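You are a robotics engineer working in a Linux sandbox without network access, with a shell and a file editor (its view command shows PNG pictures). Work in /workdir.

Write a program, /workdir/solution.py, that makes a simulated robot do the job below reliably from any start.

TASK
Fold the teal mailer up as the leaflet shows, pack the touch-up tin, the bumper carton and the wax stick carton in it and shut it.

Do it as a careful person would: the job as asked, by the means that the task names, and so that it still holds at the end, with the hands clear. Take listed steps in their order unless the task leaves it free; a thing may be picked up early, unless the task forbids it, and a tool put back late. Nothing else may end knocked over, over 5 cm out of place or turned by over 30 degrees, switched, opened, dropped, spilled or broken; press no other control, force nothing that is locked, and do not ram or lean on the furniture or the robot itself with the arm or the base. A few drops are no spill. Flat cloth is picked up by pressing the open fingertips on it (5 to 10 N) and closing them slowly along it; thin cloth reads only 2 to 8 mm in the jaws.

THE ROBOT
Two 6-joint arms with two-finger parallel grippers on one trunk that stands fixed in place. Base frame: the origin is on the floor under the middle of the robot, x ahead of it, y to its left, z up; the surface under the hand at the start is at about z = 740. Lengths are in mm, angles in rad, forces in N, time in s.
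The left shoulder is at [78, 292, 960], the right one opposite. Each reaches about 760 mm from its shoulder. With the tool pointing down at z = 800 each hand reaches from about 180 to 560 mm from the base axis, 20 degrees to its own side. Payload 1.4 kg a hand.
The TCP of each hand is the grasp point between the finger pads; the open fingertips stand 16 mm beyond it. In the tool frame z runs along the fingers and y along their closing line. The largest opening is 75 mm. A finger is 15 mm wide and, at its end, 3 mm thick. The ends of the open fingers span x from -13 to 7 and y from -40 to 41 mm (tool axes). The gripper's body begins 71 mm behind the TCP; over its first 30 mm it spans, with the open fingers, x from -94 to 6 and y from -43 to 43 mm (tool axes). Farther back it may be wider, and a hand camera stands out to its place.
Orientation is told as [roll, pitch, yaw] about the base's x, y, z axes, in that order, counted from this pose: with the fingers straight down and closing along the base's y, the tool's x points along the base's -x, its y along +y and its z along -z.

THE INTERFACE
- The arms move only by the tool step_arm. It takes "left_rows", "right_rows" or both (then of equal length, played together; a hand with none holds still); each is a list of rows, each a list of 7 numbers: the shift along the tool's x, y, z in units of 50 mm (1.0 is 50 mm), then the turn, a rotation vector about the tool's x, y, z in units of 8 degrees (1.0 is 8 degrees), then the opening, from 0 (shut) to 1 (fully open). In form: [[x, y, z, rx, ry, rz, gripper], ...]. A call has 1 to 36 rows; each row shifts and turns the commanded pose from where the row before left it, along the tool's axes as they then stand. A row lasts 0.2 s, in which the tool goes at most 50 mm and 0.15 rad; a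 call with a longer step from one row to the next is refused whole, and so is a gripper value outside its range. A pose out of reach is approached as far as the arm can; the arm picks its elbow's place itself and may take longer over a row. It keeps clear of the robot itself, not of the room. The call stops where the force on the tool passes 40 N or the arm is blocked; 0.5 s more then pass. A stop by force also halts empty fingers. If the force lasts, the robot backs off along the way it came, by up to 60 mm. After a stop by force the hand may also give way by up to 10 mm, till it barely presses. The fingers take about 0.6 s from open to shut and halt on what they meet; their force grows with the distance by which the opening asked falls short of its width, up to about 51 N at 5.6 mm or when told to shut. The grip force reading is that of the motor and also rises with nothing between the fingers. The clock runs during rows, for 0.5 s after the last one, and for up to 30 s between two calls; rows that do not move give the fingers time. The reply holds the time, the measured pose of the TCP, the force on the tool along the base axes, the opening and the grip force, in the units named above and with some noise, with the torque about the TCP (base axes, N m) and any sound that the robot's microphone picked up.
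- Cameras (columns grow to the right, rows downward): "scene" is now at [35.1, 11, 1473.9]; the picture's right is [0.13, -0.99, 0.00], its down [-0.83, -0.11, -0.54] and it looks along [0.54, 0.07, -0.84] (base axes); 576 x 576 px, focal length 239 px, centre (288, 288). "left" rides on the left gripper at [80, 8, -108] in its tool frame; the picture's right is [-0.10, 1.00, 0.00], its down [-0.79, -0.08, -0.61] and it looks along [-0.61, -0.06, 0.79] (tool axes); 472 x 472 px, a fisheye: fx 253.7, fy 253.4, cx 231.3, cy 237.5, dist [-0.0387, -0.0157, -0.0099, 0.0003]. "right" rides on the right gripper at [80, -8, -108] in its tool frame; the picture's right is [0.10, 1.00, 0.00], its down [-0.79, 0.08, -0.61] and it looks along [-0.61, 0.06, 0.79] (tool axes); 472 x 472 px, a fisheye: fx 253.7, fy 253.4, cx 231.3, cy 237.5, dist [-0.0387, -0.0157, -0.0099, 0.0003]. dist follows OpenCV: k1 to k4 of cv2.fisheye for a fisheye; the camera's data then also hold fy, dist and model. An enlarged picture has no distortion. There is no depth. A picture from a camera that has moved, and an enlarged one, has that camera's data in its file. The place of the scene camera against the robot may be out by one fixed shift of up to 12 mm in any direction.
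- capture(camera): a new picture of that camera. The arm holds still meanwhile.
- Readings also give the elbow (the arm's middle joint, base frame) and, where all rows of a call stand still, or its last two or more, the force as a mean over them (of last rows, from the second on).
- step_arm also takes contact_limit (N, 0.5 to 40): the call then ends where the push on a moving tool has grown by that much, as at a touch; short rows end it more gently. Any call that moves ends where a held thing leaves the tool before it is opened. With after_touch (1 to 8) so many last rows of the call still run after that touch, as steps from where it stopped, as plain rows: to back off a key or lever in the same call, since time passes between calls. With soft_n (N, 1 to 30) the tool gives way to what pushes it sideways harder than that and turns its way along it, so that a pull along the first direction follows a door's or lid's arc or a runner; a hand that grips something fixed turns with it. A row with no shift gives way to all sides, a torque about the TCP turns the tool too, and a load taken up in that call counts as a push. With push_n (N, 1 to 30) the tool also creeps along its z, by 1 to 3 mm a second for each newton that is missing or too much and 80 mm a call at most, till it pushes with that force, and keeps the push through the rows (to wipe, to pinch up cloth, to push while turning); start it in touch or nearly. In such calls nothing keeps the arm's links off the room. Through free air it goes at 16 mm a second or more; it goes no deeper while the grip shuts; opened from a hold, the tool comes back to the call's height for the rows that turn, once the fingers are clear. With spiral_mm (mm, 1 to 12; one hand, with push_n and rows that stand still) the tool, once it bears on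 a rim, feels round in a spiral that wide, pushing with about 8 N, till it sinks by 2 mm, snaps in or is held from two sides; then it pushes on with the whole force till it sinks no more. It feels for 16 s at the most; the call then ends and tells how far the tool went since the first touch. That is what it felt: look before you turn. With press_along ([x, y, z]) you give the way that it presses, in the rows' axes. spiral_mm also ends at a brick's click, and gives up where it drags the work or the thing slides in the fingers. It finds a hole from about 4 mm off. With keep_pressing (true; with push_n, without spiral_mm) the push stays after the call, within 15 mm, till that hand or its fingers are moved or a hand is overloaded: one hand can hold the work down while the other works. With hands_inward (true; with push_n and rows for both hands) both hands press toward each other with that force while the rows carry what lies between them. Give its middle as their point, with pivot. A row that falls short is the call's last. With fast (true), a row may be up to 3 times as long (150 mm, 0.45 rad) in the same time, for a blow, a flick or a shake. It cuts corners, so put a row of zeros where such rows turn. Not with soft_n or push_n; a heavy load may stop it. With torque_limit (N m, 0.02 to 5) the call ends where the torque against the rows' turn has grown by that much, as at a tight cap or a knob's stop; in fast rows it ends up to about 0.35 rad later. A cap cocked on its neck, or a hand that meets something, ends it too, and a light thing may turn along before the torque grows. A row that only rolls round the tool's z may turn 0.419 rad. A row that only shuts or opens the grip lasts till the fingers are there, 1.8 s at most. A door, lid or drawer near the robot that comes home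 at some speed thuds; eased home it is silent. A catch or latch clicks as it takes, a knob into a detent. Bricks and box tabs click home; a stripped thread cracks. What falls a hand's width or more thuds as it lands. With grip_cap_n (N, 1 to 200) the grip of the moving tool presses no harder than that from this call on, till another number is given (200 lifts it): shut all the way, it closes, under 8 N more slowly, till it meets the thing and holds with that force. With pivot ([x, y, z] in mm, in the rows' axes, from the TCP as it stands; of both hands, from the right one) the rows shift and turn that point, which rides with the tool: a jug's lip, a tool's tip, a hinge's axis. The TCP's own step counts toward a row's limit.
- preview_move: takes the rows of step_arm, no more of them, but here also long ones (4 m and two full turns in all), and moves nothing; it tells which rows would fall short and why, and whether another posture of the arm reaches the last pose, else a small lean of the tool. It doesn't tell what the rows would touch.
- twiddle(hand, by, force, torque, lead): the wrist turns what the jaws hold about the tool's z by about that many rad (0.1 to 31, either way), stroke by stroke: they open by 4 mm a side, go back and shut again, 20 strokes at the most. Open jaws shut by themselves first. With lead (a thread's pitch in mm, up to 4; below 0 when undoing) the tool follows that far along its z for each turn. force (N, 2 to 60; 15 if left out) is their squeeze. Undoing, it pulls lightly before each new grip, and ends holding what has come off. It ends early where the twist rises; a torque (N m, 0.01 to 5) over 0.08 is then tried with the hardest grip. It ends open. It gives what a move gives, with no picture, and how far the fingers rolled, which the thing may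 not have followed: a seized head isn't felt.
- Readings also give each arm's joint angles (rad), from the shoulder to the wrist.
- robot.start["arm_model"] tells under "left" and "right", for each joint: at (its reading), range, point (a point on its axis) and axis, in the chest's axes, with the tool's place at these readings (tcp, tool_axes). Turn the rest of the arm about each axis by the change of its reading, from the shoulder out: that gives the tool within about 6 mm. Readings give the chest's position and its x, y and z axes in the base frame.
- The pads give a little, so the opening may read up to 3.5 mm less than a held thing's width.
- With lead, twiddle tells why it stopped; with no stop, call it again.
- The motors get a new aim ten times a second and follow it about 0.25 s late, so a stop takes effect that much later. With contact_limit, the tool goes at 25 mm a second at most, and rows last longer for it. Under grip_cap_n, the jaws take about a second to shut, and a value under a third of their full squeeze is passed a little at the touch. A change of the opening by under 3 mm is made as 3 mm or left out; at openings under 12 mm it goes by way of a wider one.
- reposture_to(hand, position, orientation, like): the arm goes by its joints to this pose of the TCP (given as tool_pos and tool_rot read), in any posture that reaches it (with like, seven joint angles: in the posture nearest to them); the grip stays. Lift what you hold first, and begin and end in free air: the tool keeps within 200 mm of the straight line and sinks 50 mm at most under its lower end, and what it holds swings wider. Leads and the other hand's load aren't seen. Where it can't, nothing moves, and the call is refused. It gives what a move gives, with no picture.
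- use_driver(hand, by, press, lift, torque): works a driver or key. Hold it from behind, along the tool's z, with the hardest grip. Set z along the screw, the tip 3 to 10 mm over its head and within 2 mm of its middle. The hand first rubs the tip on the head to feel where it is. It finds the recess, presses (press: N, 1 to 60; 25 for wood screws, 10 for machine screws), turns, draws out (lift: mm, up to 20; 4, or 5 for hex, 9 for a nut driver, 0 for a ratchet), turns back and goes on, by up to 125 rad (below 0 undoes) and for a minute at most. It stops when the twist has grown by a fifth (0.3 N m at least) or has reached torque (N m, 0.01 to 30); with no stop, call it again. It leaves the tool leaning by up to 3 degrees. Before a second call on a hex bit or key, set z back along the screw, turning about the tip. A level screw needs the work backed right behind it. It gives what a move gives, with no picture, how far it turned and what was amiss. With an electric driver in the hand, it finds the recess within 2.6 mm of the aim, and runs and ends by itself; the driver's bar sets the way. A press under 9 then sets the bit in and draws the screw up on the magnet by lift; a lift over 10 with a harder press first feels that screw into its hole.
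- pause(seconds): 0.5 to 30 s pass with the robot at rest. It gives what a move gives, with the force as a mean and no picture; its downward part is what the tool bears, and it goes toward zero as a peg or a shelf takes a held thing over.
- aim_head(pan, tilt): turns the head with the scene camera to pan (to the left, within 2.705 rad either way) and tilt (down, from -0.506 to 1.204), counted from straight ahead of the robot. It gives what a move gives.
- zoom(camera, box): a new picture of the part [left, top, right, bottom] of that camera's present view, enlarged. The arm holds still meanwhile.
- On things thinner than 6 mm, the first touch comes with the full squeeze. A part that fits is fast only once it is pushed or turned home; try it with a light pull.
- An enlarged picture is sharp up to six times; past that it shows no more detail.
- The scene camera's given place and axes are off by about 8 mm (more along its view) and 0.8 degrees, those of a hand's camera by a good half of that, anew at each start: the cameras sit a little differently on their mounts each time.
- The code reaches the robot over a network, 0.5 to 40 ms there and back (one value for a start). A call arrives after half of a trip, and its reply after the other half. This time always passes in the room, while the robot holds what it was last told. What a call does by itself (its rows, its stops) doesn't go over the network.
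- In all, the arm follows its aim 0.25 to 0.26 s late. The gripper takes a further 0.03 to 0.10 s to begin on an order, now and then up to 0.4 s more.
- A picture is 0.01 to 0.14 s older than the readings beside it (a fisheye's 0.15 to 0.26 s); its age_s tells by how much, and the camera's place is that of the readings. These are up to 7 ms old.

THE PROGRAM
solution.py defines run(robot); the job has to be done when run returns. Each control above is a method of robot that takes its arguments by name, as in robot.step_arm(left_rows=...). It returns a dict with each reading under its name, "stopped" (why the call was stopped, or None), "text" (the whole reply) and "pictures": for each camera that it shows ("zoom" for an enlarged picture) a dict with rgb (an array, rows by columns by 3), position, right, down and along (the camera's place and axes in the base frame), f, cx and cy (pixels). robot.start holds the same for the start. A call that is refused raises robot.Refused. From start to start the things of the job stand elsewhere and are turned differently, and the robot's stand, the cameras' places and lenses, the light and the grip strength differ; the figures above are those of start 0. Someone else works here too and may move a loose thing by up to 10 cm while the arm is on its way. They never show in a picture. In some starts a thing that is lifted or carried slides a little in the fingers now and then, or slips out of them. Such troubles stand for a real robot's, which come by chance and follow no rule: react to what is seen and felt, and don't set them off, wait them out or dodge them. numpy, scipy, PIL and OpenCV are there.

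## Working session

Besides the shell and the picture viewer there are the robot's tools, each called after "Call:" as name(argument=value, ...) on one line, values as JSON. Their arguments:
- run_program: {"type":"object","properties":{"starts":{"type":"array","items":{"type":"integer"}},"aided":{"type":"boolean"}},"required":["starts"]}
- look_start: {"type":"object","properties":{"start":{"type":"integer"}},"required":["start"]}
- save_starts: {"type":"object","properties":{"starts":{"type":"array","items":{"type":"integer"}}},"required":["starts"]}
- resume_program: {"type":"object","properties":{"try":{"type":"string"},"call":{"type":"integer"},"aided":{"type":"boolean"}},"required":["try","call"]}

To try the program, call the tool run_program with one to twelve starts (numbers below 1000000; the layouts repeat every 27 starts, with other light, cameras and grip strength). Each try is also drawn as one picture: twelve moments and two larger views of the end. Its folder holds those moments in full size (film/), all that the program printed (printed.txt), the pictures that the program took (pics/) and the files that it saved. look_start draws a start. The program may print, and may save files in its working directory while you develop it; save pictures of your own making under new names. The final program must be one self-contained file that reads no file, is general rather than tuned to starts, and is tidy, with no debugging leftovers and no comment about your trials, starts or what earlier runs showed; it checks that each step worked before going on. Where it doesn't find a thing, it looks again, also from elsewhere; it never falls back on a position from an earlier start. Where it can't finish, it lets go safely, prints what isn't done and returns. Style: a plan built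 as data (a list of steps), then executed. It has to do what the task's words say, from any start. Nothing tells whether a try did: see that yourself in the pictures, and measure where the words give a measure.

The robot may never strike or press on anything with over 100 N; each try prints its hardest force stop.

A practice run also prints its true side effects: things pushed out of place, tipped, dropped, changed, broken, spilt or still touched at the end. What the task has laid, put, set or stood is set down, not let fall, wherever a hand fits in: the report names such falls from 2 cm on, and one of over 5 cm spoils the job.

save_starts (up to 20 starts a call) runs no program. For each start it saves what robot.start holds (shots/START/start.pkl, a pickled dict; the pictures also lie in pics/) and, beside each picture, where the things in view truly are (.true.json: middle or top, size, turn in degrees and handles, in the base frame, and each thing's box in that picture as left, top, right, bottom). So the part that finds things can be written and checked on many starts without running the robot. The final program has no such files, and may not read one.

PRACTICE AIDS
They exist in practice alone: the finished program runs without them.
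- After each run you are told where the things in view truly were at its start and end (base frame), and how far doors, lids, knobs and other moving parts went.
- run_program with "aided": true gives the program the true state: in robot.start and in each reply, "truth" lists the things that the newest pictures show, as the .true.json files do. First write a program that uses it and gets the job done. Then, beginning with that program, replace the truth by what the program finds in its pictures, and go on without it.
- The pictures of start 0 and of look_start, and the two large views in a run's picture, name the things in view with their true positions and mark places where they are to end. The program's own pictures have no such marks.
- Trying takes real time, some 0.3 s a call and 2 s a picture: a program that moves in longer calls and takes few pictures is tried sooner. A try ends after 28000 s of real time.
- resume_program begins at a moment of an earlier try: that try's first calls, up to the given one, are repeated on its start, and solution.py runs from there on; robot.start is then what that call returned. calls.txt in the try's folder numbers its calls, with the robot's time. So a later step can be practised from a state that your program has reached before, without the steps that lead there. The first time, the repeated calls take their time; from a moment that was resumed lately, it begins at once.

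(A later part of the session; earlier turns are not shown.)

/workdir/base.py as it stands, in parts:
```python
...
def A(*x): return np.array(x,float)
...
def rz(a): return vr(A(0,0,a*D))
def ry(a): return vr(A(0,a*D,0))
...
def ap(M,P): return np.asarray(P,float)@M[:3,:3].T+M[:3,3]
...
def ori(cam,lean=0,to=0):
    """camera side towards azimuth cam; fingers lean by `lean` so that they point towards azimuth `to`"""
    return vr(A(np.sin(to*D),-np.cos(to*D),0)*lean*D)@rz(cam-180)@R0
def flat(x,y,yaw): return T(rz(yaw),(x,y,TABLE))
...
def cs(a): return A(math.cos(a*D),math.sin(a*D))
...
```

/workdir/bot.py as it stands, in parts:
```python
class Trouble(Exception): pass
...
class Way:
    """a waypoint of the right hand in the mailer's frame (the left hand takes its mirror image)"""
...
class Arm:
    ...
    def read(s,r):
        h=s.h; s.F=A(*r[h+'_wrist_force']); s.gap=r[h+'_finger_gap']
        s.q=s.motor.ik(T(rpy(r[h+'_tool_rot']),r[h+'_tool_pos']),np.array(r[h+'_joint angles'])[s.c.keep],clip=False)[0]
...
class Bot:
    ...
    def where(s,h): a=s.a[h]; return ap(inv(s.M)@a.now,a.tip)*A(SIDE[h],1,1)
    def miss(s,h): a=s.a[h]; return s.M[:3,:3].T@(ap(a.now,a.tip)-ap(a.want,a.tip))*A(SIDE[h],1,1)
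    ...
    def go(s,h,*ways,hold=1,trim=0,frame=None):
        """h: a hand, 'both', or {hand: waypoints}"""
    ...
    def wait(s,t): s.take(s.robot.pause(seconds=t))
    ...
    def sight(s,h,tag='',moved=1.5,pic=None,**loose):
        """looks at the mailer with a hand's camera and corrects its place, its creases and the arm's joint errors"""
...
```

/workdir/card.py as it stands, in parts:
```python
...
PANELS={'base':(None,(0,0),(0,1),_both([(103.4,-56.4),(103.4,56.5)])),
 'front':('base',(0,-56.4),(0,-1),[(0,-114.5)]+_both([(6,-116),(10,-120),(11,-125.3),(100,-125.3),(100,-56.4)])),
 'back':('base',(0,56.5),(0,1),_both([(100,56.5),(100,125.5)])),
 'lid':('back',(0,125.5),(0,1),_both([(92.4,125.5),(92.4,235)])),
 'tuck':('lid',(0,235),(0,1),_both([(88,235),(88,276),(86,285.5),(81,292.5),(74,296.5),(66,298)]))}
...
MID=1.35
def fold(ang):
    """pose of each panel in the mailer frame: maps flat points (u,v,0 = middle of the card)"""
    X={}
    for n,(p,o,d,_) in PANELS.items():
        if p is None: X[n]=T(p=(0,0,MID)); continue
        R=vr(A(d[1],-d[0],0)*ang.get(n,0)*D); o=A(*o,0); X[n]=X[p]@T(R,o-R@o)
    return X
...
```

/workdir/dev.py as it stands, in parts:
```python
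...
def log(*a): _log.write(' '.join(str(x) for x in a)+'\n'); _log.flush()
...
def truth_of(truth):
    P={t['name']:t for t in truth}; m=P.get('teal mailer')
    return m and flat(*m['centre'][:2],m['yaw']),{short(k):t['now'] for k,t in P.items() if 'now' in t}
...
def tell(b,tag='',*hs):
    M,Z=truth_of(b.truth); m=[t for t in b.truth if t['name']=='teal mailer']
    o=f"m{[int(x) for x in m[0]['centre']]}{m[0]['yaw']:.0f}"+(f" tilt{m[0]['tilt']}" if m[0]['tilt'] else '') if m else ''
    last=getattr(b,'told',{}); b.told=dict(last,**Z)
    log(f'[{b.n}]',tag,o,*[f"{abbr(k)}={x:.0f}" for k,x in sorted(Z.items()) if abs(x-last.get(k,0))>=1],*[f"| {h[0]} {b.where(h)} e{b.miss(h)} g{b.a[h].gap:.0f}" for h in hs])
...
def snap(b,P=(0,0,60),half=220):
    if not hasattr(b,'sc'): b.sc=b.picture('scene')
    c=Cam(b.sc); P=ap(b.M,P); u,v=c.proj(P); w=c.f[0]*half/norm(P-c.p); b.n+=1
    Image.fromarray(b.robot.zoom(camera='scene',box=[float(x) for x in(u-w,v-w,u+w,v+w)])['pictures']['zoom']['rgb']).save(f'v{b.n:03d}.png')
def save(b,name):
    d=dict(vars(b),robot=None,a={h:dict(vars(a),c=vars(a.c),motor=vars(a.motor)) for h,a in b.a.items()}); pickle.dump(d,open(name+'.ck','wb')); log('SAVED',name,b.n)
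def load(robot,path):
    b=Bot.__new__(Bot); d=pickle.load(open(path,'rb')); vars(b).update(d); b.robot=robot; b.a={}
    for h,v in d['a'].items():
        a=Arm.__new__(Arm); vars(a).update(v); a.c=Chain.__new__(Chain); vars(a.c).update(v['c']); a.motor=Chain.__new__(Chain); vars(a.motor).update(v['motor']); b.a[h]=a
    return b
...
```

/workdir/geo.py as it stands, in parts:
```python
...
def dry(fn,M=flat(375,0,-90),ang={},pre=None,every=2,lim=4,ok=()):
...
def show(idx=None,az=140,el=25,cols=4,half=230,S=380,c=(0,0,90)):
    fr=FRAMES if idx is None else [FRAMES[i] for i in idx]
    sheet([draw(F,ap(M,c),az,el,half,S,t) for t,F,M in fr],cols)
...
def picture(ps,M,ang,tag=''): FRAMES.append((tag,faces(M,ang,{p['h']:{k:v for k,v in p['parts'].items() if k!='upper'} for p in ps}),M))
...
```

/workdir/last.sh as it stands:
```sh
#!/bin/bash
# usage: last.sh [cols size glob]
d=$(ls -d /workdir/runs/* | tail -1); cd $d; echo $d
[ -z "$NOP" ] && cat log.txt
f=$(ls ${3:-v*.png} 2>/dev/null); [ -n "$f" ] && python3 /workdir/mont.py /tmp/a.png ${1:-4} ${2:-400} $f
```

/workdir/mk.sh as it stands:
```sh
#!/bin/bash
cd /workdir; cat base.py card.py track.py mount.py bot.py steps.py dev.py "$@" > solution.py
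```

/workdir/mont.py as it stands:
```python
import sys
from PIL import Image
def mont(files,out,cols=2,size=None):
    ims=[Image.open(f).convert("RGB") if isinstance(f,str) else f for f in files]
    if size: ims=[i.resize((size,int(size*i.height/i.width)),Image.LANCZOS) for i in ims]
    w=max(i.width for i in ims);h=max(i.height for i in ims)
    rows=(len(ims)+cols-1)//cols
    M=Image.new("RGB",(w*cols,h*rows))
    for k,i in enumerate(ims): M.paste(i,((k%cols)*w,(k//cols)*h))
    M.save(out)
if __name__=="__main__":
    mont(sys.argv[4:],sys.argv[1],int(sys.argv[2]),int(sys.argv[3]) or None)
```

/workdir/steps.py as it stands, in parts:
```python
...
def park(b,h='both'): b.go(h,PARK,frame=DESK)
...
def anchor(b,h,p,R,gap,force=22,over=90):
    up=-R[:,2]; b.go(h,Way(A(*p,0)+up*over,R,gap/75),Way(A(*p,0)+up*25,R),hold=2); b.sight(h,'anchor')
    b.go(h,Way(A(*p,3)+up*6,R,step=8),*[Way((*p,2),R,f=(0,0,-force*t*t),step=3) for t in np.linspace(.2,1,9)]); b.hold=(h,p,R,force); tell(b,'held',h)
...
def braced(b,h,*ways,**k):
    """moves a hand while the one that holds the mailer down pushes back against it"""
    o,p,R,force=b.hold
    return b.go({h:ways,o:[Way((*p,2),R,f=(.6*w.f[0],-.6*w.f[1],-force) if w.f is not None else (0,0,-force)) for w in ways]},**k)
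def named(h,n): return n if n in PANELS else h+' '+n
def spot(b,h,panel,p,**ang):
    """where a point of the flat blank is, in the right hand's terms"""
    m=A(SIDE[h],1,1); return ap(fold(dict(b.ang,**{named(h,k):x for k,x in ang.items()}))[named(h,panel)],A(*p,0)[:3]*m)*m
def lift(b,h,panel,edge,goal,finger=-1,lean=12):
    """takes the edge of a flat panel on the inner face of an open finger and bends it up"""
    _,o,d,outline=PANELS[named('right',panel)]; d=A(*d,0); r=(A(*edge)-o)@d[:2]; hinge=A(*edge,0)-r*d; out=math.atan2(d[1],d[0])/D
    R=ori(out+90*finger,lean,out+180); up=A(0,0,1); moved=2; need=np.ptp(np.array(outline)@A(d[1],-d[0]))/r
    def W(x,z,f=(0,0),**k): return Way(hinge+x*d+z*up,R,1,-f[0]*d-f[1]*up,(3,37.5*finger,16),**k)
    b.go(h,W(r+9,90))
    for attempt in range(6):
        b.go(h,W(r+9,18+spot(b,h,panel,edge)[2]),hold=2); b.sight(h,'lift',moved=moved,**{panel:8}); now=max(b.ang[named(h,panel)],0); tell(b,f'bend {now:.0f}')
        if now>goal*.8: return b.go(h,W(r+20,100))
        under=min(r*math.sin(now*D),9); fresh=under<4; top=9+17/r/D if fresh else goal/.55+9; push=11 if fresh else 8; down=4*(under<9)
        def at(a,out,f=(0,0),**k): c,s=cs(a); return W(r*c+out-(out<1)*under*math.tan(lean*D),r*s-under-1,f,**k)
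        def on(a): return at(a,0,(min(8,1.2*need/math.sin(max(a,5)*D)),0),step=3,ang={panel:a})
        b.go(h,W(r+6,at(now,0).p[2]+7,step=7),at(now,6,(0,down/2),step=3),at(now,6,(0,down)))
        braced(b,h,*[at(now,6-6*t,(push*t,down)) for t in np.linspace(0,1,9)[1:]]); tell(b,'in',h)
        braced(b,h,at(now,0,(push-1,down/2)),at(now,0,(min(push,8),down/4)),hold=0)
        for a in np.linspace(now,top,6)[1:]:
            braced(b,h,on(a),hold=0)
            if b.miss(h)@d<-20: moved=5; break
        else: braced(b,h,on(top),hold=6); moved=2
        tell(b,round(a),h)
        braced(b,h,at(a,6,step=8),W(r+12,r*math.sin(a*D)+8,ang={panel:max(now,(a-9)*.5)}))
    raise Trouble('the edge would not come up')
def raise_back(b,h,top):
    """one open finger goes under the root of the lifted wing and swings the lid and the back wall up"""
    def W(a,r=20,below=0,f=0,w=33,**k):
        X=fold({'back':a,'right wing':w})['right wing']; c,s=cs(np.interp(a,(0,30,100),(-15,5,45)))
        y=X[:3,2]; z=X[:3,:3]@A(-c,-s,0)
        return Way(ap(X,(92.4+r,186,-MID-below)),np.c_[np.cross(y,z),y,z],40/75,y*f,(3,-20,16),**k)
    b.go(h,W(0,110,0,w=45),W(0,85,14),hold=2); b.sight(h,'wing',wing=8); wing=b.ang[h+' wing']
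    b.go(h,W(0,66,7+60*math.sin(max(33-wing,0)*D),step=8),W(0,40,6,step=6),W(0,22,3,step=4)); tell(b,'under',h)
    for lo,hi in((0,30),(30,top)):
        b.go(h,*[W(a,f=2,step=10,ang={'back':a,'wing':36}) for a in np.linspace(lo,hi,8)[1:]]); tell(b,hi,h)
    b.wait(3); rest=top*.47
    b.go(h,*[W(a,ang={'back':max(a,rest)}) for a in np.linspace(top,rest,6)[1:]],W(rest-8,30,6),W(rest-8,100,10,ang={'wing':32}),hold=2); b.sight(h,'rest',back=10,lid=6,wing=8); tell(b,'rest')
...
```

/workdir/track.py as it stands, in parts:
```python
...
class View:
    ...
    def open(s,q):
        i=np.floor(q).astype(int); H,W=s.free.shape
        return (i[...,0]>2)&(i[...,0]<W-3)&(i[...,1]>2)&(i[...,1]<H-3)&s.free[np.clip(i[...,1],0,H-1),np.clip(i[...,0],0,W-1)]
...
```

```bash
cd /workdir
python3 - <<'E'
s=open('steps.py').read()
old=s[s.index("def lift("):s.index("def raise_back")]
new='''def lift(b,h,panels,edge,goal,finger=-1,lean=12):
    """takes the edge of a flat panel on the inner face of an open finger and bends it up"""
    panel=panels[0]; _,o,d,outline=PANELS[named('right',panel)]; d=A(*d,0); r=(A(*edge)-o)@d[:2]; hinge=A(*edge,0)-r*d; out=math.atan2(d[1],d[0])/D
    R=ori(out+90*finger,lean,out+180); up=A(0,0,1); moved=2; need=np.ptp(np.array(outline)@A(d[1],-d[0]))/r
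    def W(x,z,f=(0,0),**k): return Way(hinge+x*d+z*up,R,1,-f[0]*d-f[1]*up,(3,37.5*finger,16),**k)
    def height(): return spot(b,h,panels[-1],edge)[2]-MID
    b.go(h,W(r+9,90))
    for attempt in range(6):
        b.go(h,W(r+9,19+height()),hold=2); b.sight(h,'lift',moved=moved,**{p:8/len(panels) for p in panels}); now=max(math.asin(height()/r)/D,0); tell(b,f'bend {now:.0f}')
        if now>goal*.8: return b.go(h,W(r+20,100))
        under=min(r*math.sin(now*D),9); fresh=under<4; top=min(goal/.55+9,22 if fresh else 90); push=11 if fresh else 8; down=4*(under<9)
        def at(a,out,f=(0,0),**k): c,s=cs(a); return W(r*c+out-(out<1)*under*math.tan(lean*D),r*s-under-1,f,**k)
        def on(a): return at(a,0,(min(8,1.2*need/math.sin(max(a,5)*D)),0),step=3,ang={panel:a})
        b.go(h,W(r+6,at(now,0).p[2]+7,step=7),at(now,6,(0,down/2),step=3),at(now,6,(0,down)))
        braced(b,h,*[at(now,6-6*t,(push*t,down)) for t in np.linspace(0,1,9)[1:]]); tell(b,'in',h)
        braced(b,h,at(now,0,(push-1,down/2)),at(now,0,(min(push,8),down/4)),hold=0)
        for a in np.linspace(now,top,6)[1:]:
            braced(b,h,on(a),hold=0)
            if b.miss(h)@d<-20: moved=5; break
        else: braced(b,h,on(top),hold=6); moved=2
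        b.picture(h); tell(b,round(a),h)
        braced(b,h,at(a,6,step=8),W(r+12,r*math.sin(a*D)+8,ang={panel:max(now,(a-9)*.5)}))
    raise Trouble('the edge would not come up')
'''
s=s.replace(old,new)
s+='''def roll_side(b,h):
    """raises a side wall, turns its inner wall over the ears and pinches the two together so that the tabs drop into their slots"""
    def W(outer,bend,s,lean,gap,off=0,**k):
        X=fold({'right outer':outer,'right top':bend/2,'right inner':bend/2})['right inner']; p=ap(X,(179.2+s,-8,-MID-off))
        gap=min(gap,105.5-p[0]) if bend>115 else gap
        return Way(p,ry(lean)@ori(270,24,90),gap/75,None,(2,gap/2,16),{'outer':outer,'top':bend/2,'inner':bend/2},**k)
    e=spot(b,h,'inner',(247.5,-8)); now=math.atan2(e[2],e[0]-103.4)/D; R=ry(56)@ori(270,24,90)
    b.go(h,Way((290,-8,90),R,0),Way((275,-8,30),R),hold=2); b.sight(h,'side',outer=3,top=3,inner=3); tell(b,'before',h)
    b.go(h,Way((262,-8,5),R,step=10),Way((238,-8,5),R,step=6)); tell(b,'under',h)
    for name,path in(('up',[(a,14,56,56,0,4) for a in np.linspace(now,45,5)]+[(a,14,np.interp(a,(45,90),(56,46)),np.interp(a,(45,90),(56,50)),0,3) for a in(55,65,75,83,90)]),
            ('over',[(91,30,46,42,0,2),(91,45,46,32,0,2),(91,60,46,20,20,1),(91,75,46,10,55,1),(90,90,46,4,72,1)]),
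            ('down',[(90,a,46,0,72) for a in(100,110,120,130,140)]),('in',[(90,a,46,0,72) for a in(150,160,170,180)])):
        b.go(h,*[W(*p,step=10) for p in path]); b.picture(h); tell(b,name,h); snap(b,(SIDE[h]*90,0,50),130)
    w=W(90,180,46,0,72); w.g=5/75; b.go(h,w,hold=6); b.picture(h); tell(b,'pinch',h)
    R=w.R; b.go(h,Way((100,-8,24),R,30/75,tip=(2,0,16)),Way((100,-8,24),R),Way(A(100,-8,24)-R[:,2]*90,R),hold=2); b.sight(h,'rolled',outer=6,top=10,inner=10,front=10,back=10,front_ear=10,back_ear=10); tell(b,'rolled'); snap(b,(SIDE[h]*90,0,50),130)
'''
open('steps.py','w').write(s)
E
cat > d4.py <<'E'
from geo import *
ang={'back':70,'front':75,'lid':4,'right wing':30,'right outer':8,**{f'{h} {w} ear':88 for h in HANDS for w in('front','back')}}
def pre(b): park(b); anchor(b,'left',(50,-3),ori(0,26,180),42)
def f(b):
    b.picture=lambda h:0
    roll_side(b,'right')
dry(f,flat(385,0,-90),ang,pre=pre,lim=8,ok=('base','inner','outer','top')); show(range(3,11),az=185,el=15,half=200,S=300,c=(80,0,90))
E
python3 d4.py
```

```text
down r:f-0/rfe=2 r:f-1/rfe=5 r:f-1/ro=4 r:f-1/rt=4 r:f-1/ri=7
in r:f-0/rfe=2 r:f-1/rfe=2 r:f-1/ro=1 r:f-1/rt=1 r:f-1/ri=8 r:f+0/rfe=5 r:f+1/rfe=5 r:f+1/ro=7 r:f+1/rt=0 r:f+1/ri=-0
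```

View /tmp/a.png

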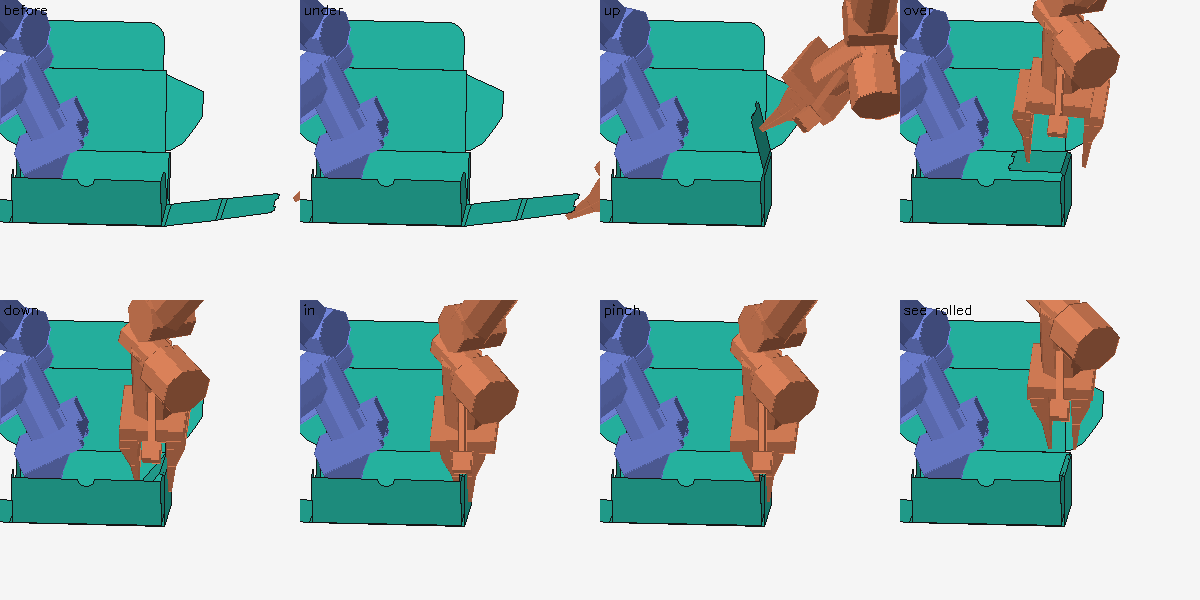

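```bash
cd /workdir; cat > e19.py <<'E'
def main(robot):
    b=load(robot,'/workdir/runs/048_start0/c8.ck')
    lift(b,'right',('outer','top','inner'),(247.5,0),7); save(b,'c9'); roll_side(b,'right'); save(b,'c10')
E
./mk.sh e19.py
```

```text
(no output)
```

Call:
resume_program(try="048_start0", call=206, aided=true)

```text
start 0: the program ran to its end; ended at 440 s after 79 calls; force stops 0; side effects: kit box is still touched; picture: runs/049_start0/film.png
truly, at the start (base frame, mm): teal mailer middle [440.0, 57.0, 741.0], turned -71.0 degrees; touch-up tin middle [645.0, 437.0, 751.0], turned 155.0 degrees; teal mailer inside top [444.0, 58.0, 743.0], turned -71.0 degrees; bumper carton middle [640.0, -152.0, 750.0], turned 142.0 degrees; wax stick carton middle [466.0, -243.0, 749.0], turned 179.0 degrees; teal mailer right front ear middle [397.0, -91.0, 741.0], turned to -0.0 degrees (shut 90.0, open 0.0); teal mailer front wall middle [355.0, 26.0, 741.0], turned to 0.0 degrees (shut 90.0, open 0.0); teal mailer left front ear middle [314.0, 145.0, 741.0], turned to -0.0 degrees (shut 90.0, open 0.0); teal mailer right outer wall middle [486.0, -74.0, 741.0], turned to -0.0 degrees (shut 90.0, open 0.0); teal mailer right wall top middle [498.0, -109.0, 741.0], turned to 0.0 degrees (shut 90.0, open 0.0); teal mailer left wall top middle [382.0, 222.0, 741.0], turned to 0.0 degrees (shut 90.0, open 0.0); teal mailer left outer wall middle [394.0, 187.0, 741.0], turned to -0.0 degrees (shut 90.0, open 0.0); teal mailer left inner wall middle [369.0, 258.0, 741.0], turned to 0.0 degrees (shut 90.0, open 0.0); teal mailer right inner wall middle [511.0, -144.0, 741.0], turned to 0.0 degrees (shut 90.0, open 0.0); teal mailer left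 back ear middle [483.0, 204.0, 741.0], turned to 0.0 degrees (shut 90.0, open 0.0); teal mailer right back ear middle [566.0, -32.0, 741.0], turned to 0.0 degrees (shut 90.0, open 0.0)
truly, at the end (base frame, mm): teal mailer middle [390.0, -5.0, 741.0], turned -85.0 degrees; teal mailer inside top [394.0, -5.0, 743.0], turned -85.0 degrees; bumper carton middle [640.0, -152.0, 750.0], turned 142.0 degrees; wax stick carton middle [501.0, -250.0, 749.0], turned 178.0 degrees; teal mailer left front ear middle [339.0, 97.0, 780.0], turned to 75.4 degrees (shut 90.0, open 0.0); teal mailer left back ear middle [428.0, 105.0, 782.0], turned to 74.4 degrees (shut 90.0, open 0.0); teal mailer left outer wall middle [378.0, 132.0, 742.0], turned to 0.1 degrees (shut 90.0, open 0.0); teal mailer right inner wall middle [408.0, -218.0, 742.0], turned to -0.4 degrees (shut 90.0, open 0.0); teal mailer front wall middle [324.0, -11.0, 774.0], turned to 74.0 degrees (shut 90.0, open 0.0); teal mailer back wall middle [460.0, 1.0, 773.0], turned to 66.6 degrees (shut 90.0, open 0.0); teal mailer right wall top middle [405.0, -181.0, 742.0], turned to -0.4 degrees (shut 90.0, open 0.0); teal mailer left wall top middle [375.0, 170.0, 742.0], turned to -0.6 degrees (shut 90.0, open 0.0); teal mailer right outer wall middle [402.0, -143.0, 742.0], turned to 0.4 degrees (shut 90.0, open 0.0); teal mailer right back ear middle [446.0, -107.0, 782.0], turned to 76.5 degrees (shut 90.0, open 0.0); teal mailer right front ear middle [357.0, -114.0, 780.0], turned to 76.9 degrees (shut 90.0, open 0.0); teal mailer right lid wing middle [490.0, -112.0, 861.0], turned to 29.2 degrees (shut 90.0, open 0.0)
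truly, parts that move: teal mailer right front ear turns from 90 (shut) to 0 (open) degrees: -0 at the start, -1.3 to 135.6 on the way, 76.9 at the end; teal mailer front wall turns from 90 (shut) to 0 (open) degrees: 0 at the start, 0 to 82.6 on the way, 74 at the end; teal mailer left front ear turns from 90 (shut) to 0 (open) degrees: -0 at the start, -1.1 to 133.1 on the way, 75.4 at the end; teal mailer right outer wall turns from 90 (shut) to 0 (open) degrees: -0 at the start, -0 to 12.3 on the way, 0.4 at the end; teal mailer right wall top turns from 90 (shut) to 0 (open) degrees: 0 at the start, -0.6 to 9 on the way, -0.4 at the end; teal mailer left wall top turns from 90 (shut) to 0 (open) degrees: 0 at the start, -0.7 to 0 on the way, -0.6 at the end; teal mailer left outer wall turns from 90 (shut) to 0 (open) degrees: -0 at the start, -0 to 0.1 on the way, 0.1 at the end; teal mailer left inner wall turns from 90 (shut) to 0 (open) degrees: 0 at the start, 0 to 1.1 on the way, 1.1 at the end
```

```bash
cd /workdir; ./last.sh 4 300
```

```text
/workdir/runs/049_start0
[209] see r lift 172 0.86 [ 1.3 -1.5  1.1]
[209] bend 0 m[389, -5, 741]-85
[211] in m[390, -5, 741]-85 | r [245.2  -2.7   1.6] e[-2.2 -2.7  2.6] g75
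[219] 22 m[390, -5, 741]-85 ri=8 ro=12 rt=9 | r [235.5  -1.7  52.5] e[-1.6 -1.7  0.6] g75
[222] see r lift 195 0.89 [0.2 0.4 0.1]
[222] bend 1 m[390, -5, 741]-85 ri=-0 ro=0 rt=-1
[224] in m[390, -5, 741]-85 | r [244.5  -2.3   1.7] e[-2.4 -2.3  2.7] g75
[232] 22 m[390, -5, 741]-85 | r [228.7  -0.1  51.9] e[-7.9 -0.1  2.2] g75
[235] see r lift 197 0.89 [-0.4 -0.1 -0. ]
[235] bend 1 m[390, -5, 741]-85
[237] in m[390, -5, 741]-85 | r [242.9  -2.6   1.7] e[-4.1 -2.6  2.7] g75
[245] 22 m[390, -5, 741]-85 | r [228.4  -0.8  50.8] e[-8.4 -0.8  0.8] g75
[248] see r lift 194 0.89 [ 0.  -0.1 -0. ]
[248] bend 1 m[390, -5, 741]-85
[250] in m[390, -5, 741]-85 | r [244.   -2.    1.7] e[-3.  -2.   2.7] g75
[258] 22 m[390, -5, 741]-85 | r [229.2   1.8  51.9] e[-7.6  1.8  1.7] g75
[261] see r lift 199 0.89 [-0.1  0.1 -0. ]
[261] bend 1 m[390, -5, 741]-85
[263] in m[390, -5, 741]-85 | r [243.   -1.5   1.7] e[-4.1 -1.5  2.7] g75
[271] 22 m[390, -5, 741]-85 | r [228.8   0.6  50.5] e[-8.1  0.6  0.2] g75
[274] see r lift 192 0.9 [-0.1  0.3 -0. ]
[274] bend 1 m[390, -5, 741]-85
[276] in m[390, -5, 741]-85 | r [247.2  -1.1   1.5] e[ 0.2 -1.1  2.5] g75
[284] 22 m[390, -5, 741]-85 | r [228.9   0.4  51.7] e[-7.9  0.4  1.6] g75
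TROUBLE the edge would not come up
```

View /tmp/a.png

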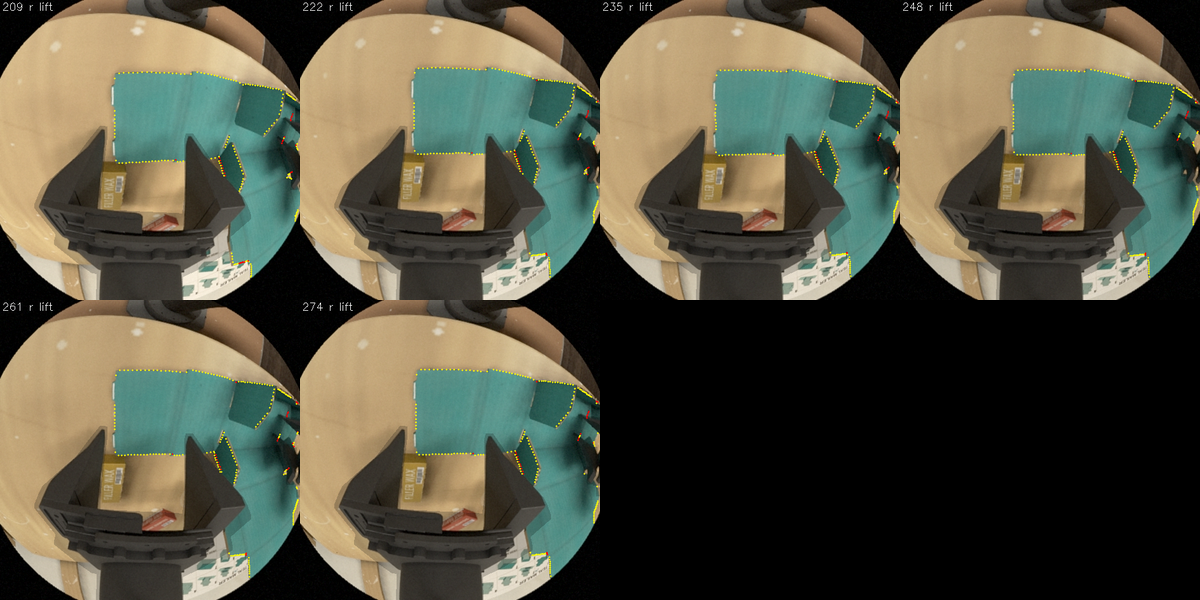

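```bash
cd /workdir; cat > e20.py <<'E'
def trial(b,h,lean=12,down=4,push=11,keep=8,v=0,rise=3,fwd=0,yaw=0,H=16,soft=2):
    d=A(1,0,0); R=rz(yaw)@ry(lean)@ori(270,fwd,90); up=A(0,0,1)
    def W(x,z,f=(0,0),**k): return Way((247.5+x,v,z),R,1,-f[0]*d-f[1]*up,(3,-37.5,16),**k)
    b.go(h,W(9,12),W(6,6,step=7),W(6,-1,(0,down/2),step=3),W(6,-1,(0,down)),hold=0)
    braced(b,h,*[W(6-6*t,-1,(push*t,down)) for t in np.linspace(0,1,7)[1:]]); p=b.where(h)
    braced(b,h,*[W(0,-1,(push+(keep-push)*t,down*(1-.75*t))) for t in np.linspace(0,1,soft+1)[1:]],W(0,H,(keep,0),step=rise),hold=2); q=b.where(h)
    b.picture(h); Z=truth_of(b.truth)[1]; z=ap(fold(Z)['right inner'],(247.5,0,0))[2]-MID
    braced(b,h,W(7,H,step=8),hold=0)
    return f'{p[0]-247.5:.0f},{p[2]:.1f}>{q[0]-247.5:.0f},{q[2]:.0f} edge {z:.0f}'
def main(robot):
    b=load(robot,'/workdir/runs/048_start0/c8.ck'); h='right'
    b.go(h,Way((256,0,90),ori(270,12,180),1,None,(3,-37.5,16)),Way((256,0,19),ori(270,12,180),1,None,(3,-37.5,16)),hold=2); b.sight(h)
    log('first',trial(b,h,H=50)); b.go(h,Way((256,0,19),ori(270,12,180),1,None,(3,-37.5,16)),hold=2); b.sight(h); save(b,'t')
    for k in [dict(),dict(lean=0),dict(lean=-6),dict(lean=5),dict(lean=20),dict(lean=0,push=6,keep=5),dict(lean=5,push=6,keep=5),dict(lean=12,push=6,keep=5),dict(lean=5,down=8,push=16,keep=12),dict(lean=12,down=8,push=16,keep=12),
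            dict(lean=5,down=2,push=8,keep=8),dict(lean=5,rise=1),dict(lean=5,rise=8),dict(lean=5,fwd=5),dict(lean=5,fwd=-5),dict(lean=12,fwd=5),dict(lean=12,fwd=-5),dict(lean=5,yaw=20),dict(lean=5,yaw=-20),dict()]:
        log(k,trial(b,h,**k))
E
./mk.sh e20.py
```

```text
(no output)
```

Call:
resume_program(try="048_start0", call=206, aided=true)

```text
start 0: the program ran to its end; ended at 498 s after 109 calls; force stops 0; side effects: kit box is still touched; picture: runs/050_start0/film.png
truly, at the start (base frame, mm): teal mailer middle [440.0, 57.0, 741.0], turned -71.0 degrees; touch-up tin middle [645.0, 437.0, 751.0], turned 155.0 degrees; teal mailer inside top [444.0, 58.0, 743.0], turned -71.0 degrees; bumper carton middle [640.0, -152.0, 750.0], turned 142.0 degrees; wax stick carton middle [466.0, -243.0, 749.0], turned 179.0 degrees; teal mailer right front ear middle [397.0, -91.0, 741.0], turned to -0.0 degrees (shut 90.0, open 0.0); teal mailer front wall middle [355.0, 26.0, 741.0], turned to 0.0 degrees (shut 90.0, open 0.0); teal mailer left front ear middle [314.0, 145.0, 741.0], turned to -0.0 degrees (shut 90.0, open 0.0); teal mailer right outer wall middle [486.0, -74.0, 741.0], turned to -0.0 degrees (shut 90.0, open 0.0); teal mailer right wall top middle [498.0, -109.0, 741.0], turned to 0.0 degrees (shut 90.0, open 0.0); teal mailer left wall top middle [382.0, 222.0, 741.0], turned to 0.0 degrees (shut 90.0, open 0.0); teal mailer left outer wall middle [394.0, 187.0, 741.0], turned to -0.0 degrees (shut 90.0, open 0.0); teal mailer left inner wall middle [369.0, 258.0, 741.0], turned to 0.0 degrees (shut 90.0, open 0.0); teal mailer right inner wall middle [511.0, -144.0, 741.0], turned to 0.0 degrees (shut 90.0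, open 0.0); teal mailer left back ear middle [483.0, 204.0, 741.0], turned to 0.0 degrees (shut 90.0, open 0.0); teal mailer right back ear middle [566.0, -32.0, 741.0], turned to 0.0 degrees (shut 90.0, open 0.0)
truly, at the end (base frame, mm): teal mailer middle [390.0, -6.0, 741.0], turned -85.0 degrees; teal mailer inside top [394.0, -5.0, 743.0], turned -85.0 degrees; bumper carton middle [640.0, -152.0, 750.0], turned 142.0 degrees; wax stick carton middle [502.0, -250.0, 749.0], turned 178.0 degrees; teal mailer right inner wall middle [409.0, -218.0, 742.0], turned to 0.8 degrees (shut 90.0, open 0.0); teal mailer right wall top middle [405.0, -181.0, 742.0], turned to 0.7 degrees (shut 90.0, open 0.0); teal mailer left front ear middle [339.0, 96.0, 780.0], turned to 75.4 degrees (shut 90.0, open 0.0); teal mailer left back ear middle [429.0, 105.0, 782.0], turned to 74.3 degrees (shut 90.0, open 0.0); teal mailer left outer wall middle [378.0, 132.0, 742.0], turned to 0.1 degrees (shut 90.0, open 0.0); teal mailer right outer wall middle [402.0, -143.0, 741.0], turned to -0.0 degrees (shut 90.0, open 0.0); teal mailer front wall middle [324.0, -11.0, 774.0], turned to 74.0 degrees (shut 90.0, open 0.0); teal mailer back wall middle [460.0, 0.0, 773.0], turned to 66.0 degrees (shut 90.0, open 0.0); teal mailer right back ear middle [447.0, -107.0, 782.0], turned to 76.5 degrees (shut 90.0, open 0.0); teal mailer left wall top middle [375.0, 169.0, 742.0], turned to -0.6 degrees (shut 90.0, open 0.0); teal mailer right front ear middle [357.0, -115.0, 780.0], turned to 76.8 degrees (shut 90.0, open 0.0); teal mailer left lid wing middle [484.0, 120.0, 855.0], turned to 0.0 degrees (shut 90.0, open 0.0)
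truly, parts that move: teal mailer right front ear turns from 90 (shut) to 0 (open) degrees: -0 at the start, -0 to 77 on the way, 76.8 at the end; teal mailer front wall turns from 90 (shut) to 0 (open) degrees: 0 at the start, 0 to 74 on the way, 74 at the end; teal mailer left front ear turns from 90 (shut) to 0 (open) degrees: -0 at the start, -0 to 75.5 on the way, 75.4 at the end; teal mailer right outer wall turns from 90 (shut) to 0 (open) degrees: -0 at the start, -0 to 9.3 on the way, -0 at the end; teal mailer right wall top turns from 90 (shut) to 0 (open) degrees: 0 at the start, -0.5 to 11.9 on the way, 0.7 at the end; teal mailer left wall top turns from 90 (shut) to 0 (open) degrees: 0 at the start, -0.6 to 0 on the way, -0.6 at the end; teal mailer left outer wall turns from 90 (shut) to 0 (open) degrees: -0 at the start, -0 to 0.1 on the way, 0.1 at the end; teal mailer left inner wall turns from 90 (shut) to 0 (open) degrees: 0 at the start, 0 to 0 on the way, 0 at the end
```

```bash
cd /workdir; ./last.sh 4 300
```

```text
/workdir/runs/050_start0
[208] see r  171 0.86 [ 1.2 -1.4  0.9]
first -5,1.7>-14,52 edge 50
[215] see r  171 0.89 [-2.5 -0.1 -0.1]
SAVED t 215
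{} -7,1.6>-7,16 edge 13
{'lean': 0} -7,1.3>-7,16 edge 14
{'lean': -6} -25,4.8>-31,9 edge 0
{'lean': 5} -7,1.0>-7,18 edge 15
{'lean': 20} -7,2.2>-7,18 edge 16
{'lean': 0, 'push': 6, 'keep': 5} -5,1.5>-6,16 edge 14
{'lean': 5, 'push': 6, 'keep': 5} 0,1.0>-6,15 edge 15
{'lean': 12, 'push': 6, 'keep': 5} 2,1.2>-6,16 edge 15
{'lean': 5, 'down': 8, 'push': 16, 'keep': 12} -9,0.6>-9,19 edge 20
{'lean': 12, 'down': 8, 'push': 16, 'keep': 12} -9,1.1>-10,19 edge 19
{'lean': 5, 'down': 2, 'push': 8, 'keep': 8} -6,1.2>-6,15 edge 15
{'lean': 5, 'rise': 1} -7,1.0>-7,15 edge 17
{'lean': 5, 'rise': 8} -7,1.0>-7,17 edge 18
{'lean': 5, 'fwd': 5} -6,1.1>-7,16 edge 17
{'lean': 5, 'fwd': -5} -7,1.6>-7,17 edge 16
{'lean': 12, 'fwd': 5} 0,1.5>-7,17 edge 16
{'lean': 12, 'fwd': -5} -7,1.9>-7,18 edge 16
{'lean': 5, 'yaw': 20} -3,0.9>-3,17 edge 17
{'lean': 5, 'yaw': -20} 1,1.2>-5,17 edge 16
{} 0,1.4>-7,17 edge 16
```

```bash
cd /workdir; cat > e20.py <<'E'
def trial(b,h,lean=8,down=4,push=11,keep=8,top=40,turn=0):
    d=A(1,0,0); up=A(0,0,1); r=71.5
    def W(a,x,f=(0,0),dz=0,**k): c,s=cs(a); return Way((176+(r+x)*c,0,(r+x)*s-1+dz+2*min(a/10,1)),ry(lean+turn*a)@ori(270),1,-f[0]*A(c,0,s)-f[1]*up,(3,-37.5,16),**k)
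    b.go(h,W(0,9,dz=14),W(0,6,dz=7,step=7),W(0,6,(0,down/2),step=3),W(0,6,(0,down)),hold=0)
    braced(b,h,*[W(0,6-6*t,(push*t,down)) for t in np.linspace(0,1,7)[1:]]); o=[]
    braced(b,h,*[W(0,0,(push+(keep-push)*t,down*(1-.75*t))) for t in(.5,1)],hold=0)
    for a in range(15,top+1,15):
        braced(b,h,*[W(x,0,(keep,0),step=4) for x in(a-10,a-5,a)],hold=1); b.picture(h); Z=truth_of(b.truth)[1]; o.append(f"{a}:{Z['right outer']:.0f}+{Z['right top']:.0f}+{Z['right inner']:.0f} {b.miss(h)[[0,2]]}")
    braced(b,h,W(a,0,(0,0)),W(a,10,step=8),W(a/2,20),hold=1); b.picture(h); Z=truth_of(b.truth)[1]; z=ap(fold(Z)['right inner'],(247.5,0,0))[2]-MID
    log(*o,'rest',round(z))
    if z>3:
        b.go(h,Way((238,0,60),ori(270),1,None,(3,-37.5,16)),Way((238,0,60),ori(270),0),Way((238,0,2),ori(270),0,(0,0,-5),step=8),hold=20); b.go(h,Way((238,0,60),ori(270),0),W(0,9,dz=40)); b.picture(h); Z=truth_of(b.truth)[1]; log('flattened',round(ap(fold(Z)['right inner'],(247.5,0,0))[2]-MID))
        return z
def main(robot):
    b=load(robot,'/workdir/runs/050_start0/t.ck'); h='right'
    for k in [dict(top=30,keep=5),dict(top=30,keep=8),dict(top=30,keep=11),dict(top=75,keep=8)]:
        log(k); trial(b,h,**k)
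E
./mk.sh e20.py
```

```text
(no output)
```

Call:
resume_program(try="050_start0", call=215, aided=true)

```text
start 0: the program ran to its end; ended at 406 s after 45 calls; force stops 0; side effects: kit box is still touched; picture: runs/051_start0/film.png
truly, at the start (base frame, mm): teal mailer middle [440.0, 57.0, 741.0], turned -71.0 degrees; touch-up tin middle [645.0, 437.0, 751.0], turned 155.0 degrees; teal mailer inside top [444.0, 58.0, 743.0], turned -71.0 degrees; bumper carton middle [640.0, -152.0, 750.0], turned 142.0 degrees; wax stick carton middle [466.0, -243.0, 749.0], turned 179.0 degrees; teal mailer right front ear middle [397.0, -91.0, 741.0], turned to -0.0 degrees (shut 90.0, open 0.0); teal mailer front wall middle [355.0, 26.0, 741.0], turned to 0.0 degrees (shut 90.0, open 0.0); teal mailer left front ear middle [314.0, 145.0, 741.0], turned to -0.0 degrees (shut 90.0, open 0.0); teal mailer right outer wall middle [486.0, -74.0, 741.0], turned to -0.0 degrees (shut 90.0, open 0.0); teal mailer right wall top middle [498.0, -109.0, 741.0], turned to 0.0 degrees (shut 90.0, open 0.0); teal mailer left wall top middle [382.0, 222.0, 741.0], turned to 0.0 degrees (shut 90.0, open 0.0); teal mailer left outer wall middle [394.0, 187.0, 741.0], turned to -0.0 degrees (shut 90.0, open 0.0); teal mailer left inner wall middle [369.0, 258.0, 741.0], turned to 0.0 degrees (shut 90.0, open 0.0); teal mailer right inner wall middle [511.0, -144.0, 741.0], turned to 0.0 degrees (shut 90.0, open 0.0); teal mailer left back ear middle [483.0, 204.0, 741.0], turned to 0.0 degrees (shut 90.0, open 0.0); teal mailer right back ear middle [566.0, -32.0, 741.0], turned to 0.0 degrees (shut 90.0, open 0.0)
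truly, at the end (base frame, mm): teal mailer middle [390.0, -5.0, 741.0], turned -85.0 degrees; teal mailer inside top [394.0, -5.0, 743.0], turned -85.0 degrees; bumper carton middle [640.0, -152.0, 750.0], turned 142.0 degrees; wax stick carton middle [501.0, -250.0, 749.0], turned 178.0 degrees; teal mailer right inner wall middle [408.0, -217.0, 748.0], turned to 9.4 degrees (shut 90.0, open 0.0); teal mailer left front ear middle [339.0, 97.0, 780.0], turned to 75.5 degrees (shut 90.0, open 0.0); teal mailer right wall top middle [405.0, -180.0, 742.0], turned to 1.8 degrees (shut 90.0, open 0.0); teal mailer left back ear middle [430.0, 105.0, 782.0], turned to 74.4 degrees (shut 90.0, open 0.0); teal mailer left outer wall middle [378.0, 132.0, 742.0], turned to 0.1 degrees (shut 90.0, open 0.0); teal mailer front wall middle [324.0, -11.0, 774.0], turned to 74.0 degrees (shut 90.0, open 0.0); teal mailer back wall middle [461.0, 1.0, 773.0], turned to 63.9 degrees (shut 90.0, open 0.0); teal mailer right outer wall middle [401.0, -143.0, 741.0], turned to -0.0 degrees (shut 90.0, open 0.0); teal mailer left wall top middle [375.0, 170.0, 742.0], turned to -0.6 degrees (shut 90.0, open 0.0); teal mailer right back ear middle [448.0, -106.0, 782.0], turned to 76.6 degrees (shut 90.0, open 0.0); teal mailer right front ear middle [357.0, -114.0, 780.0], turned to 76.9 degrees (shut 90.0, open 0.0); teal mailer right lid wing middle [495.0, -110.0, 859.0], turned to 32.1 degrees (shut 90.0, open 0.0)
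truly, parts that move: teal mailer right front ear turns from 90 (shut) to 0 (open) degrees: -0 at the start, -0 to 77 on the way, 76.9 at the end; teal mailer front wall turns from 90 (shut) to 0 (open) degrees: 0 at the start, 0 to 74 on the way, 74 at the end; teal mailer left front ear turns from 90 (shut) to 0 (open) degrees: -0 at the start, -0 to 75.5 on the way, 75.5 at the end; teal mailer right outer wall turns from 90 (shut) to 0 (open) degrees: -0 at the start, -0 to 9.3 on the way, -0 at the end; teal mailer right wall top turns from 90 (shut) to 0 (open) degrees: 0 at the start, -2.1 to 16.3 on the way, 1.8 at the end; teal mailer left wall top turns from 90 (shut) to 0 (open) degrees: 0 at the start, -0.6 to 0 on the way, -0.6 at the end; teal mailer left outer wall turns from 90 (shut) to 0 (open) degrees: -0 at the start, -0 to 0.1 on the way, 0.1 at the end; teal mailer left inner wall turns from 90 (shut) to 0 (open) degrees: 0 at the start, 0 to 1 on the way, 1 at the end
```

```bash
cd /workdir; ./last.sh 4 300
```

```text
/workdir/runs/051_start0
{'top': 30, 'keep': 5}
15:3+3+3 [-3.6 -2.1] 30:5+8+8 [ 0.1 -4. ] rest 0
{'top': 30, 'keep': 8}
15:2+3+3 [-4.  -4.2] 30:1+12+12 [-1.8 -5. ] rest 0
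{'top': 30, 'keep': 11}
15:1+4+4 [-5.2 -4.5] 30:-0+11+12 [-2.8 -6.5] rest 0
{'top': 75, 'keep': 8}
15:2+3+3 [-4.4 -4. ] 30:-0+12+12 [-2.2 -5. ] 45:-0+15+20 [ 2.6 -7.9] 60:-0+16+30 [ 9.7 -9.9] 75:-0+16+41 [17.7 -9.3] rest 20
flattened 13
```

```bash
cd /workdir
python3 - <<'E'
s=open('steps.py').read()
old=s[s.index("def lift("):s.index("def raise_back")]
new='''def lift(b,h,panels,edge,goal,top=62,finger=-1):
    """bends a flat panel up by its edge: the tip of an open finger bears on the edge, always along the panel"""
    panel=panels[-1]; _,o,d,outline=PANELS[named('right',panel)]; d=A(*d,0); r=(A(*edge)-o)@d[:2]+len(panels)-1; hinge=A(*edge,0)-r*d; out=math.atan2(d[1],d[0])/D
    R=ori(out+90*finger,8,out+180); up=A(0,0,1); moved=2; need=1.3*np.ptp(np.array(outline)@A(d[1],-d[0]))/r; now=0
    def W(a,x=0,z=0,push=0,bend=0,down=0,**k):
        c,s=cs(a); e=c*d+s*up
        return Way(hinge+(r+x)*e+(z-1+min(a/5,2))*up,R,1,-push*e+bend*(c*up-s*d)-down*up,(3,37.5*finger,16),**k)
    def height(): return spot(b,h,panel,edge)[2]-MID
    b.go(h,W(0,9,90))
    for attempt in range(6):
        b.go(h,W(0,12,19+height()),hold=2); b.sight(h,'lift',moved=moved,**{p:12 if p==panel else 3 for p in panels}); now=max(math.asin(height()/r)/D,0); tell(b,f'bend {height():.0f}')
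        if height()>goal: return b.go(h,W(0,20,100))
        down=4*(now<3); low=-2*(now>=3)
        b.go(h,W(now,6,8,step=7),W(now,6,low,down=down/2,step=3),W(now,6,low,down=down),trim=0 if down else 2)
        braced(b,h,*[W(now,6-6*t,low,11*t,0,down) for t in np.linspace(0,1,9)[1:]]); tell(b,'in',h)
        braced(b,h,W(now,0,low,10,0,down/2),W(now,0,low,8,0,down/4),hold=0); moved=2
        for lo,hi in itertools.pairwise(np.linspace(now,top,4)):
            braced(b,h,*[W(a,0,0,8,need*min((a-now)/15,1),step=4,ang={panel:a}) for a in np.linspace(lo,hi,5)[1:]],hold=0); a=hi; b.picture(h); tell(b,round(a),h)
            if b.miss(h)@(cs(a)[0]*d+cs(a)[1]*up)<-16: moved=5; break
        else: b.wait(2)
        rest=max(now,(a-15)*.5); braced(b,h,W(a,0,0,4,need),W(a,0),W(a,10,step=8),W(a/2,14,ang={panel:rest}))
    raise Trouble('the edge would not come up')
'''
s=s.replace(old,new)
open('steps.py','w').write(s)
E
cat > e19.py <<'E'
def main(robot):
    b=load(robot,'/workdir/runs/048_start0/c8.ck')
    lift(b,'right',('outer','top','inner'),(247.5,-5),14); save(b,'c9'); roll_side(b,'right'); save(b,'c10')
E
./mk.sh e19.py; python3 --version
```

```text
Python 3.13.15
```

Call:
resume_program(try="048_start0", call=206, aided=true)

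```text
start 0: the program ran to its end; ended at 384 s after 37 calls; force stops 0; side effects: kit box is still touched; kit box right inner is still touched; picture: runs/052_start0/film.png
truly, at the start (base frame, mm): teal mailer middle [440.0, 57.0, 741.0], turned -71.0 degrees; touch-up tin middle [645.0, 437.0, 751.0], turned 155.0 degrees; teal mailer inside top [444.0, 58.0, 743.0], turned -71.0 degrees; bumper carton middle [640.0, -152.0, 750.0], turned 142.0 degrees; wax stick carton middle [466.0, -243.0, 749.0], turned 179.0 degrees; teal mailer right front ear middle [397.0, -91.0, 741.0], turned to -0.0 degrees (shut 90.0, open 0.0); teal mailer front wall middle [355.0, 26.0, 741.0], turned to 0.0 degrees (shut 90.0, open 0.0); teal mailer left front ear middle [314.0, 145.0, 741.0], turned to -0.0 degrees (shut 90.0, open 0.0); teal mailer right outer wall middle [486.0, -74.0, 741.0], turned to -0.0 degrees (shut 90.0, open 0.0); teal mailer right wall top middle [498.0, -109.0, 741.0], turned to 0.0 degrees (shut 90.0, open 0.0); teal mailer left wall top middle [382.0, 222.0, 741.0], turned to 0.0 degrees (shut 90.0, open 0.0); teal mailer left outer wall middle [394.0, 187.0, 741.0], turned to -0.0 degrees (shut 90.0, open 0.0); teal mailer left inner wall middle [369.0, 258.0, 741.0], turned to 0.0 degrees (shut 90.0, open 0.0); teal mailer right inner wall middle [511.0, -144.0, 741.0], turned to 0.0 degrees (shut 90.0, open 0.0); teal mailer left back ear middle [483.0, 204.0, 741.0], turned to 0.0 degrees (shut 90.0, open 0.0); teal mailer right back ear middle [566.0, -32.0, 741.0], turned to 0.0 degrees (shut 90.0, open 0.0)
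truly, at the end (base frame, mm): teal mailer middle [390.0, -5.0, 741.0], turned -85.0 degrees; teal mailer inside top [394.0, -4.0, 743.0], turned -85.0 degrees; wax stick carton middle [501.0, -250.0, 749.0], turned 178.0 degrees; teal mailer right inner wall middle [400.0, -127.0, 840.0], turned to 22.4 degrees (shut 90.0, open 0.0); teal mailer left front ear middle [338.0, 97.0, 780.0], turned to 75.5 degrees (shut 90.0, open 0.0); teal mailer left back ear middle [431.0, 106.0, 782.0], turned to 74.4 degrees (shut 90.0, open 0.0); teal mailer right wall top middle [401.0, -141.0, 805.0], turned to 31.2 degrees (shut 90.0, open 0.0); teal mailer left outer wall middle [378.0, 133.0, 742.0], turned to 0.1 degrees (shut 90.0, open 0.0); teal mailer right front ear middle [356.0, -113.0, 780.0], turned to 78.5 degrees (shut 90.0, open 0.0); teal mailer front wall middle [324.0, -10.0, 774.0], turned to 73.2 degrees (shut 90.0, open 0.0); teal mailer back wall middle [462.0, 1.0, 772.0], turned to 62.5 degrees (shut 90.0, open 0.0); teal mailer right outer wall middle [400.0, -124.0, 772.0], turned to 61.0 degrees (shut 90.0, open 0.0); teal mailer left wall top middle [375.0, 170.0, 742.0], turned to -0.6 degrees (shut 90.0, open 0.0); teal mailer right back ear middle [448.0, -106.0, 782.0], turned to 76.6 degrees (shut 90.0, open 0.0); teal mailer right lid wing middle [497.0, -109.0, 858.0], turned to 34.1 degrees (shut 90.0, open 0.0); teal mailer left inner wall middle [372.0, 208.0, 742.0], turned to 1.0 degrees (shut 90.0, open 0.0)
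truly, parts that move: teal mailer right front ear turns from 90 (shut) to 0 (open) degrees: -0 at the start, -0 to 83.1 on the way, 78.5 at the end; teal mailer front wall turns from 90 (shut) to 0 (open) degrees: 0 at the start, 0 to 74 on the way, 73.2 at the end; teal mailer left front ear turns from 90 (shut) to 0 (open) degrees: -0 at the start, -0 to 75.5 on the way, 75.5 at the end; teal mailer right outer wall turns from 90 (shut) to 0 (open) degrees: -0 at the start, -0 to 71.7 on the way, 61 at the end; teal mailer right wall top turns from 90 (shut) to 0 (open) degrees: 0 at the start, 0 to 60.4 on the way, 31.2 at the end; teal mailer left wall top turns from 90 (shut) to 0 (open) degrees: 0 at the start, -0.6 to 0 on the way, -0.6 at the end; teal mailer left outer wall turns from 90 (shut) to 0 (open) degrees: -0 at the start, -0 to 0.1 on the way, 0.1 at the end; teal mailer left inner wall turns from 90 (shut) to 0 (open) degrees: 0 at the start, 0 to 1 on the way, 1 at the end
```

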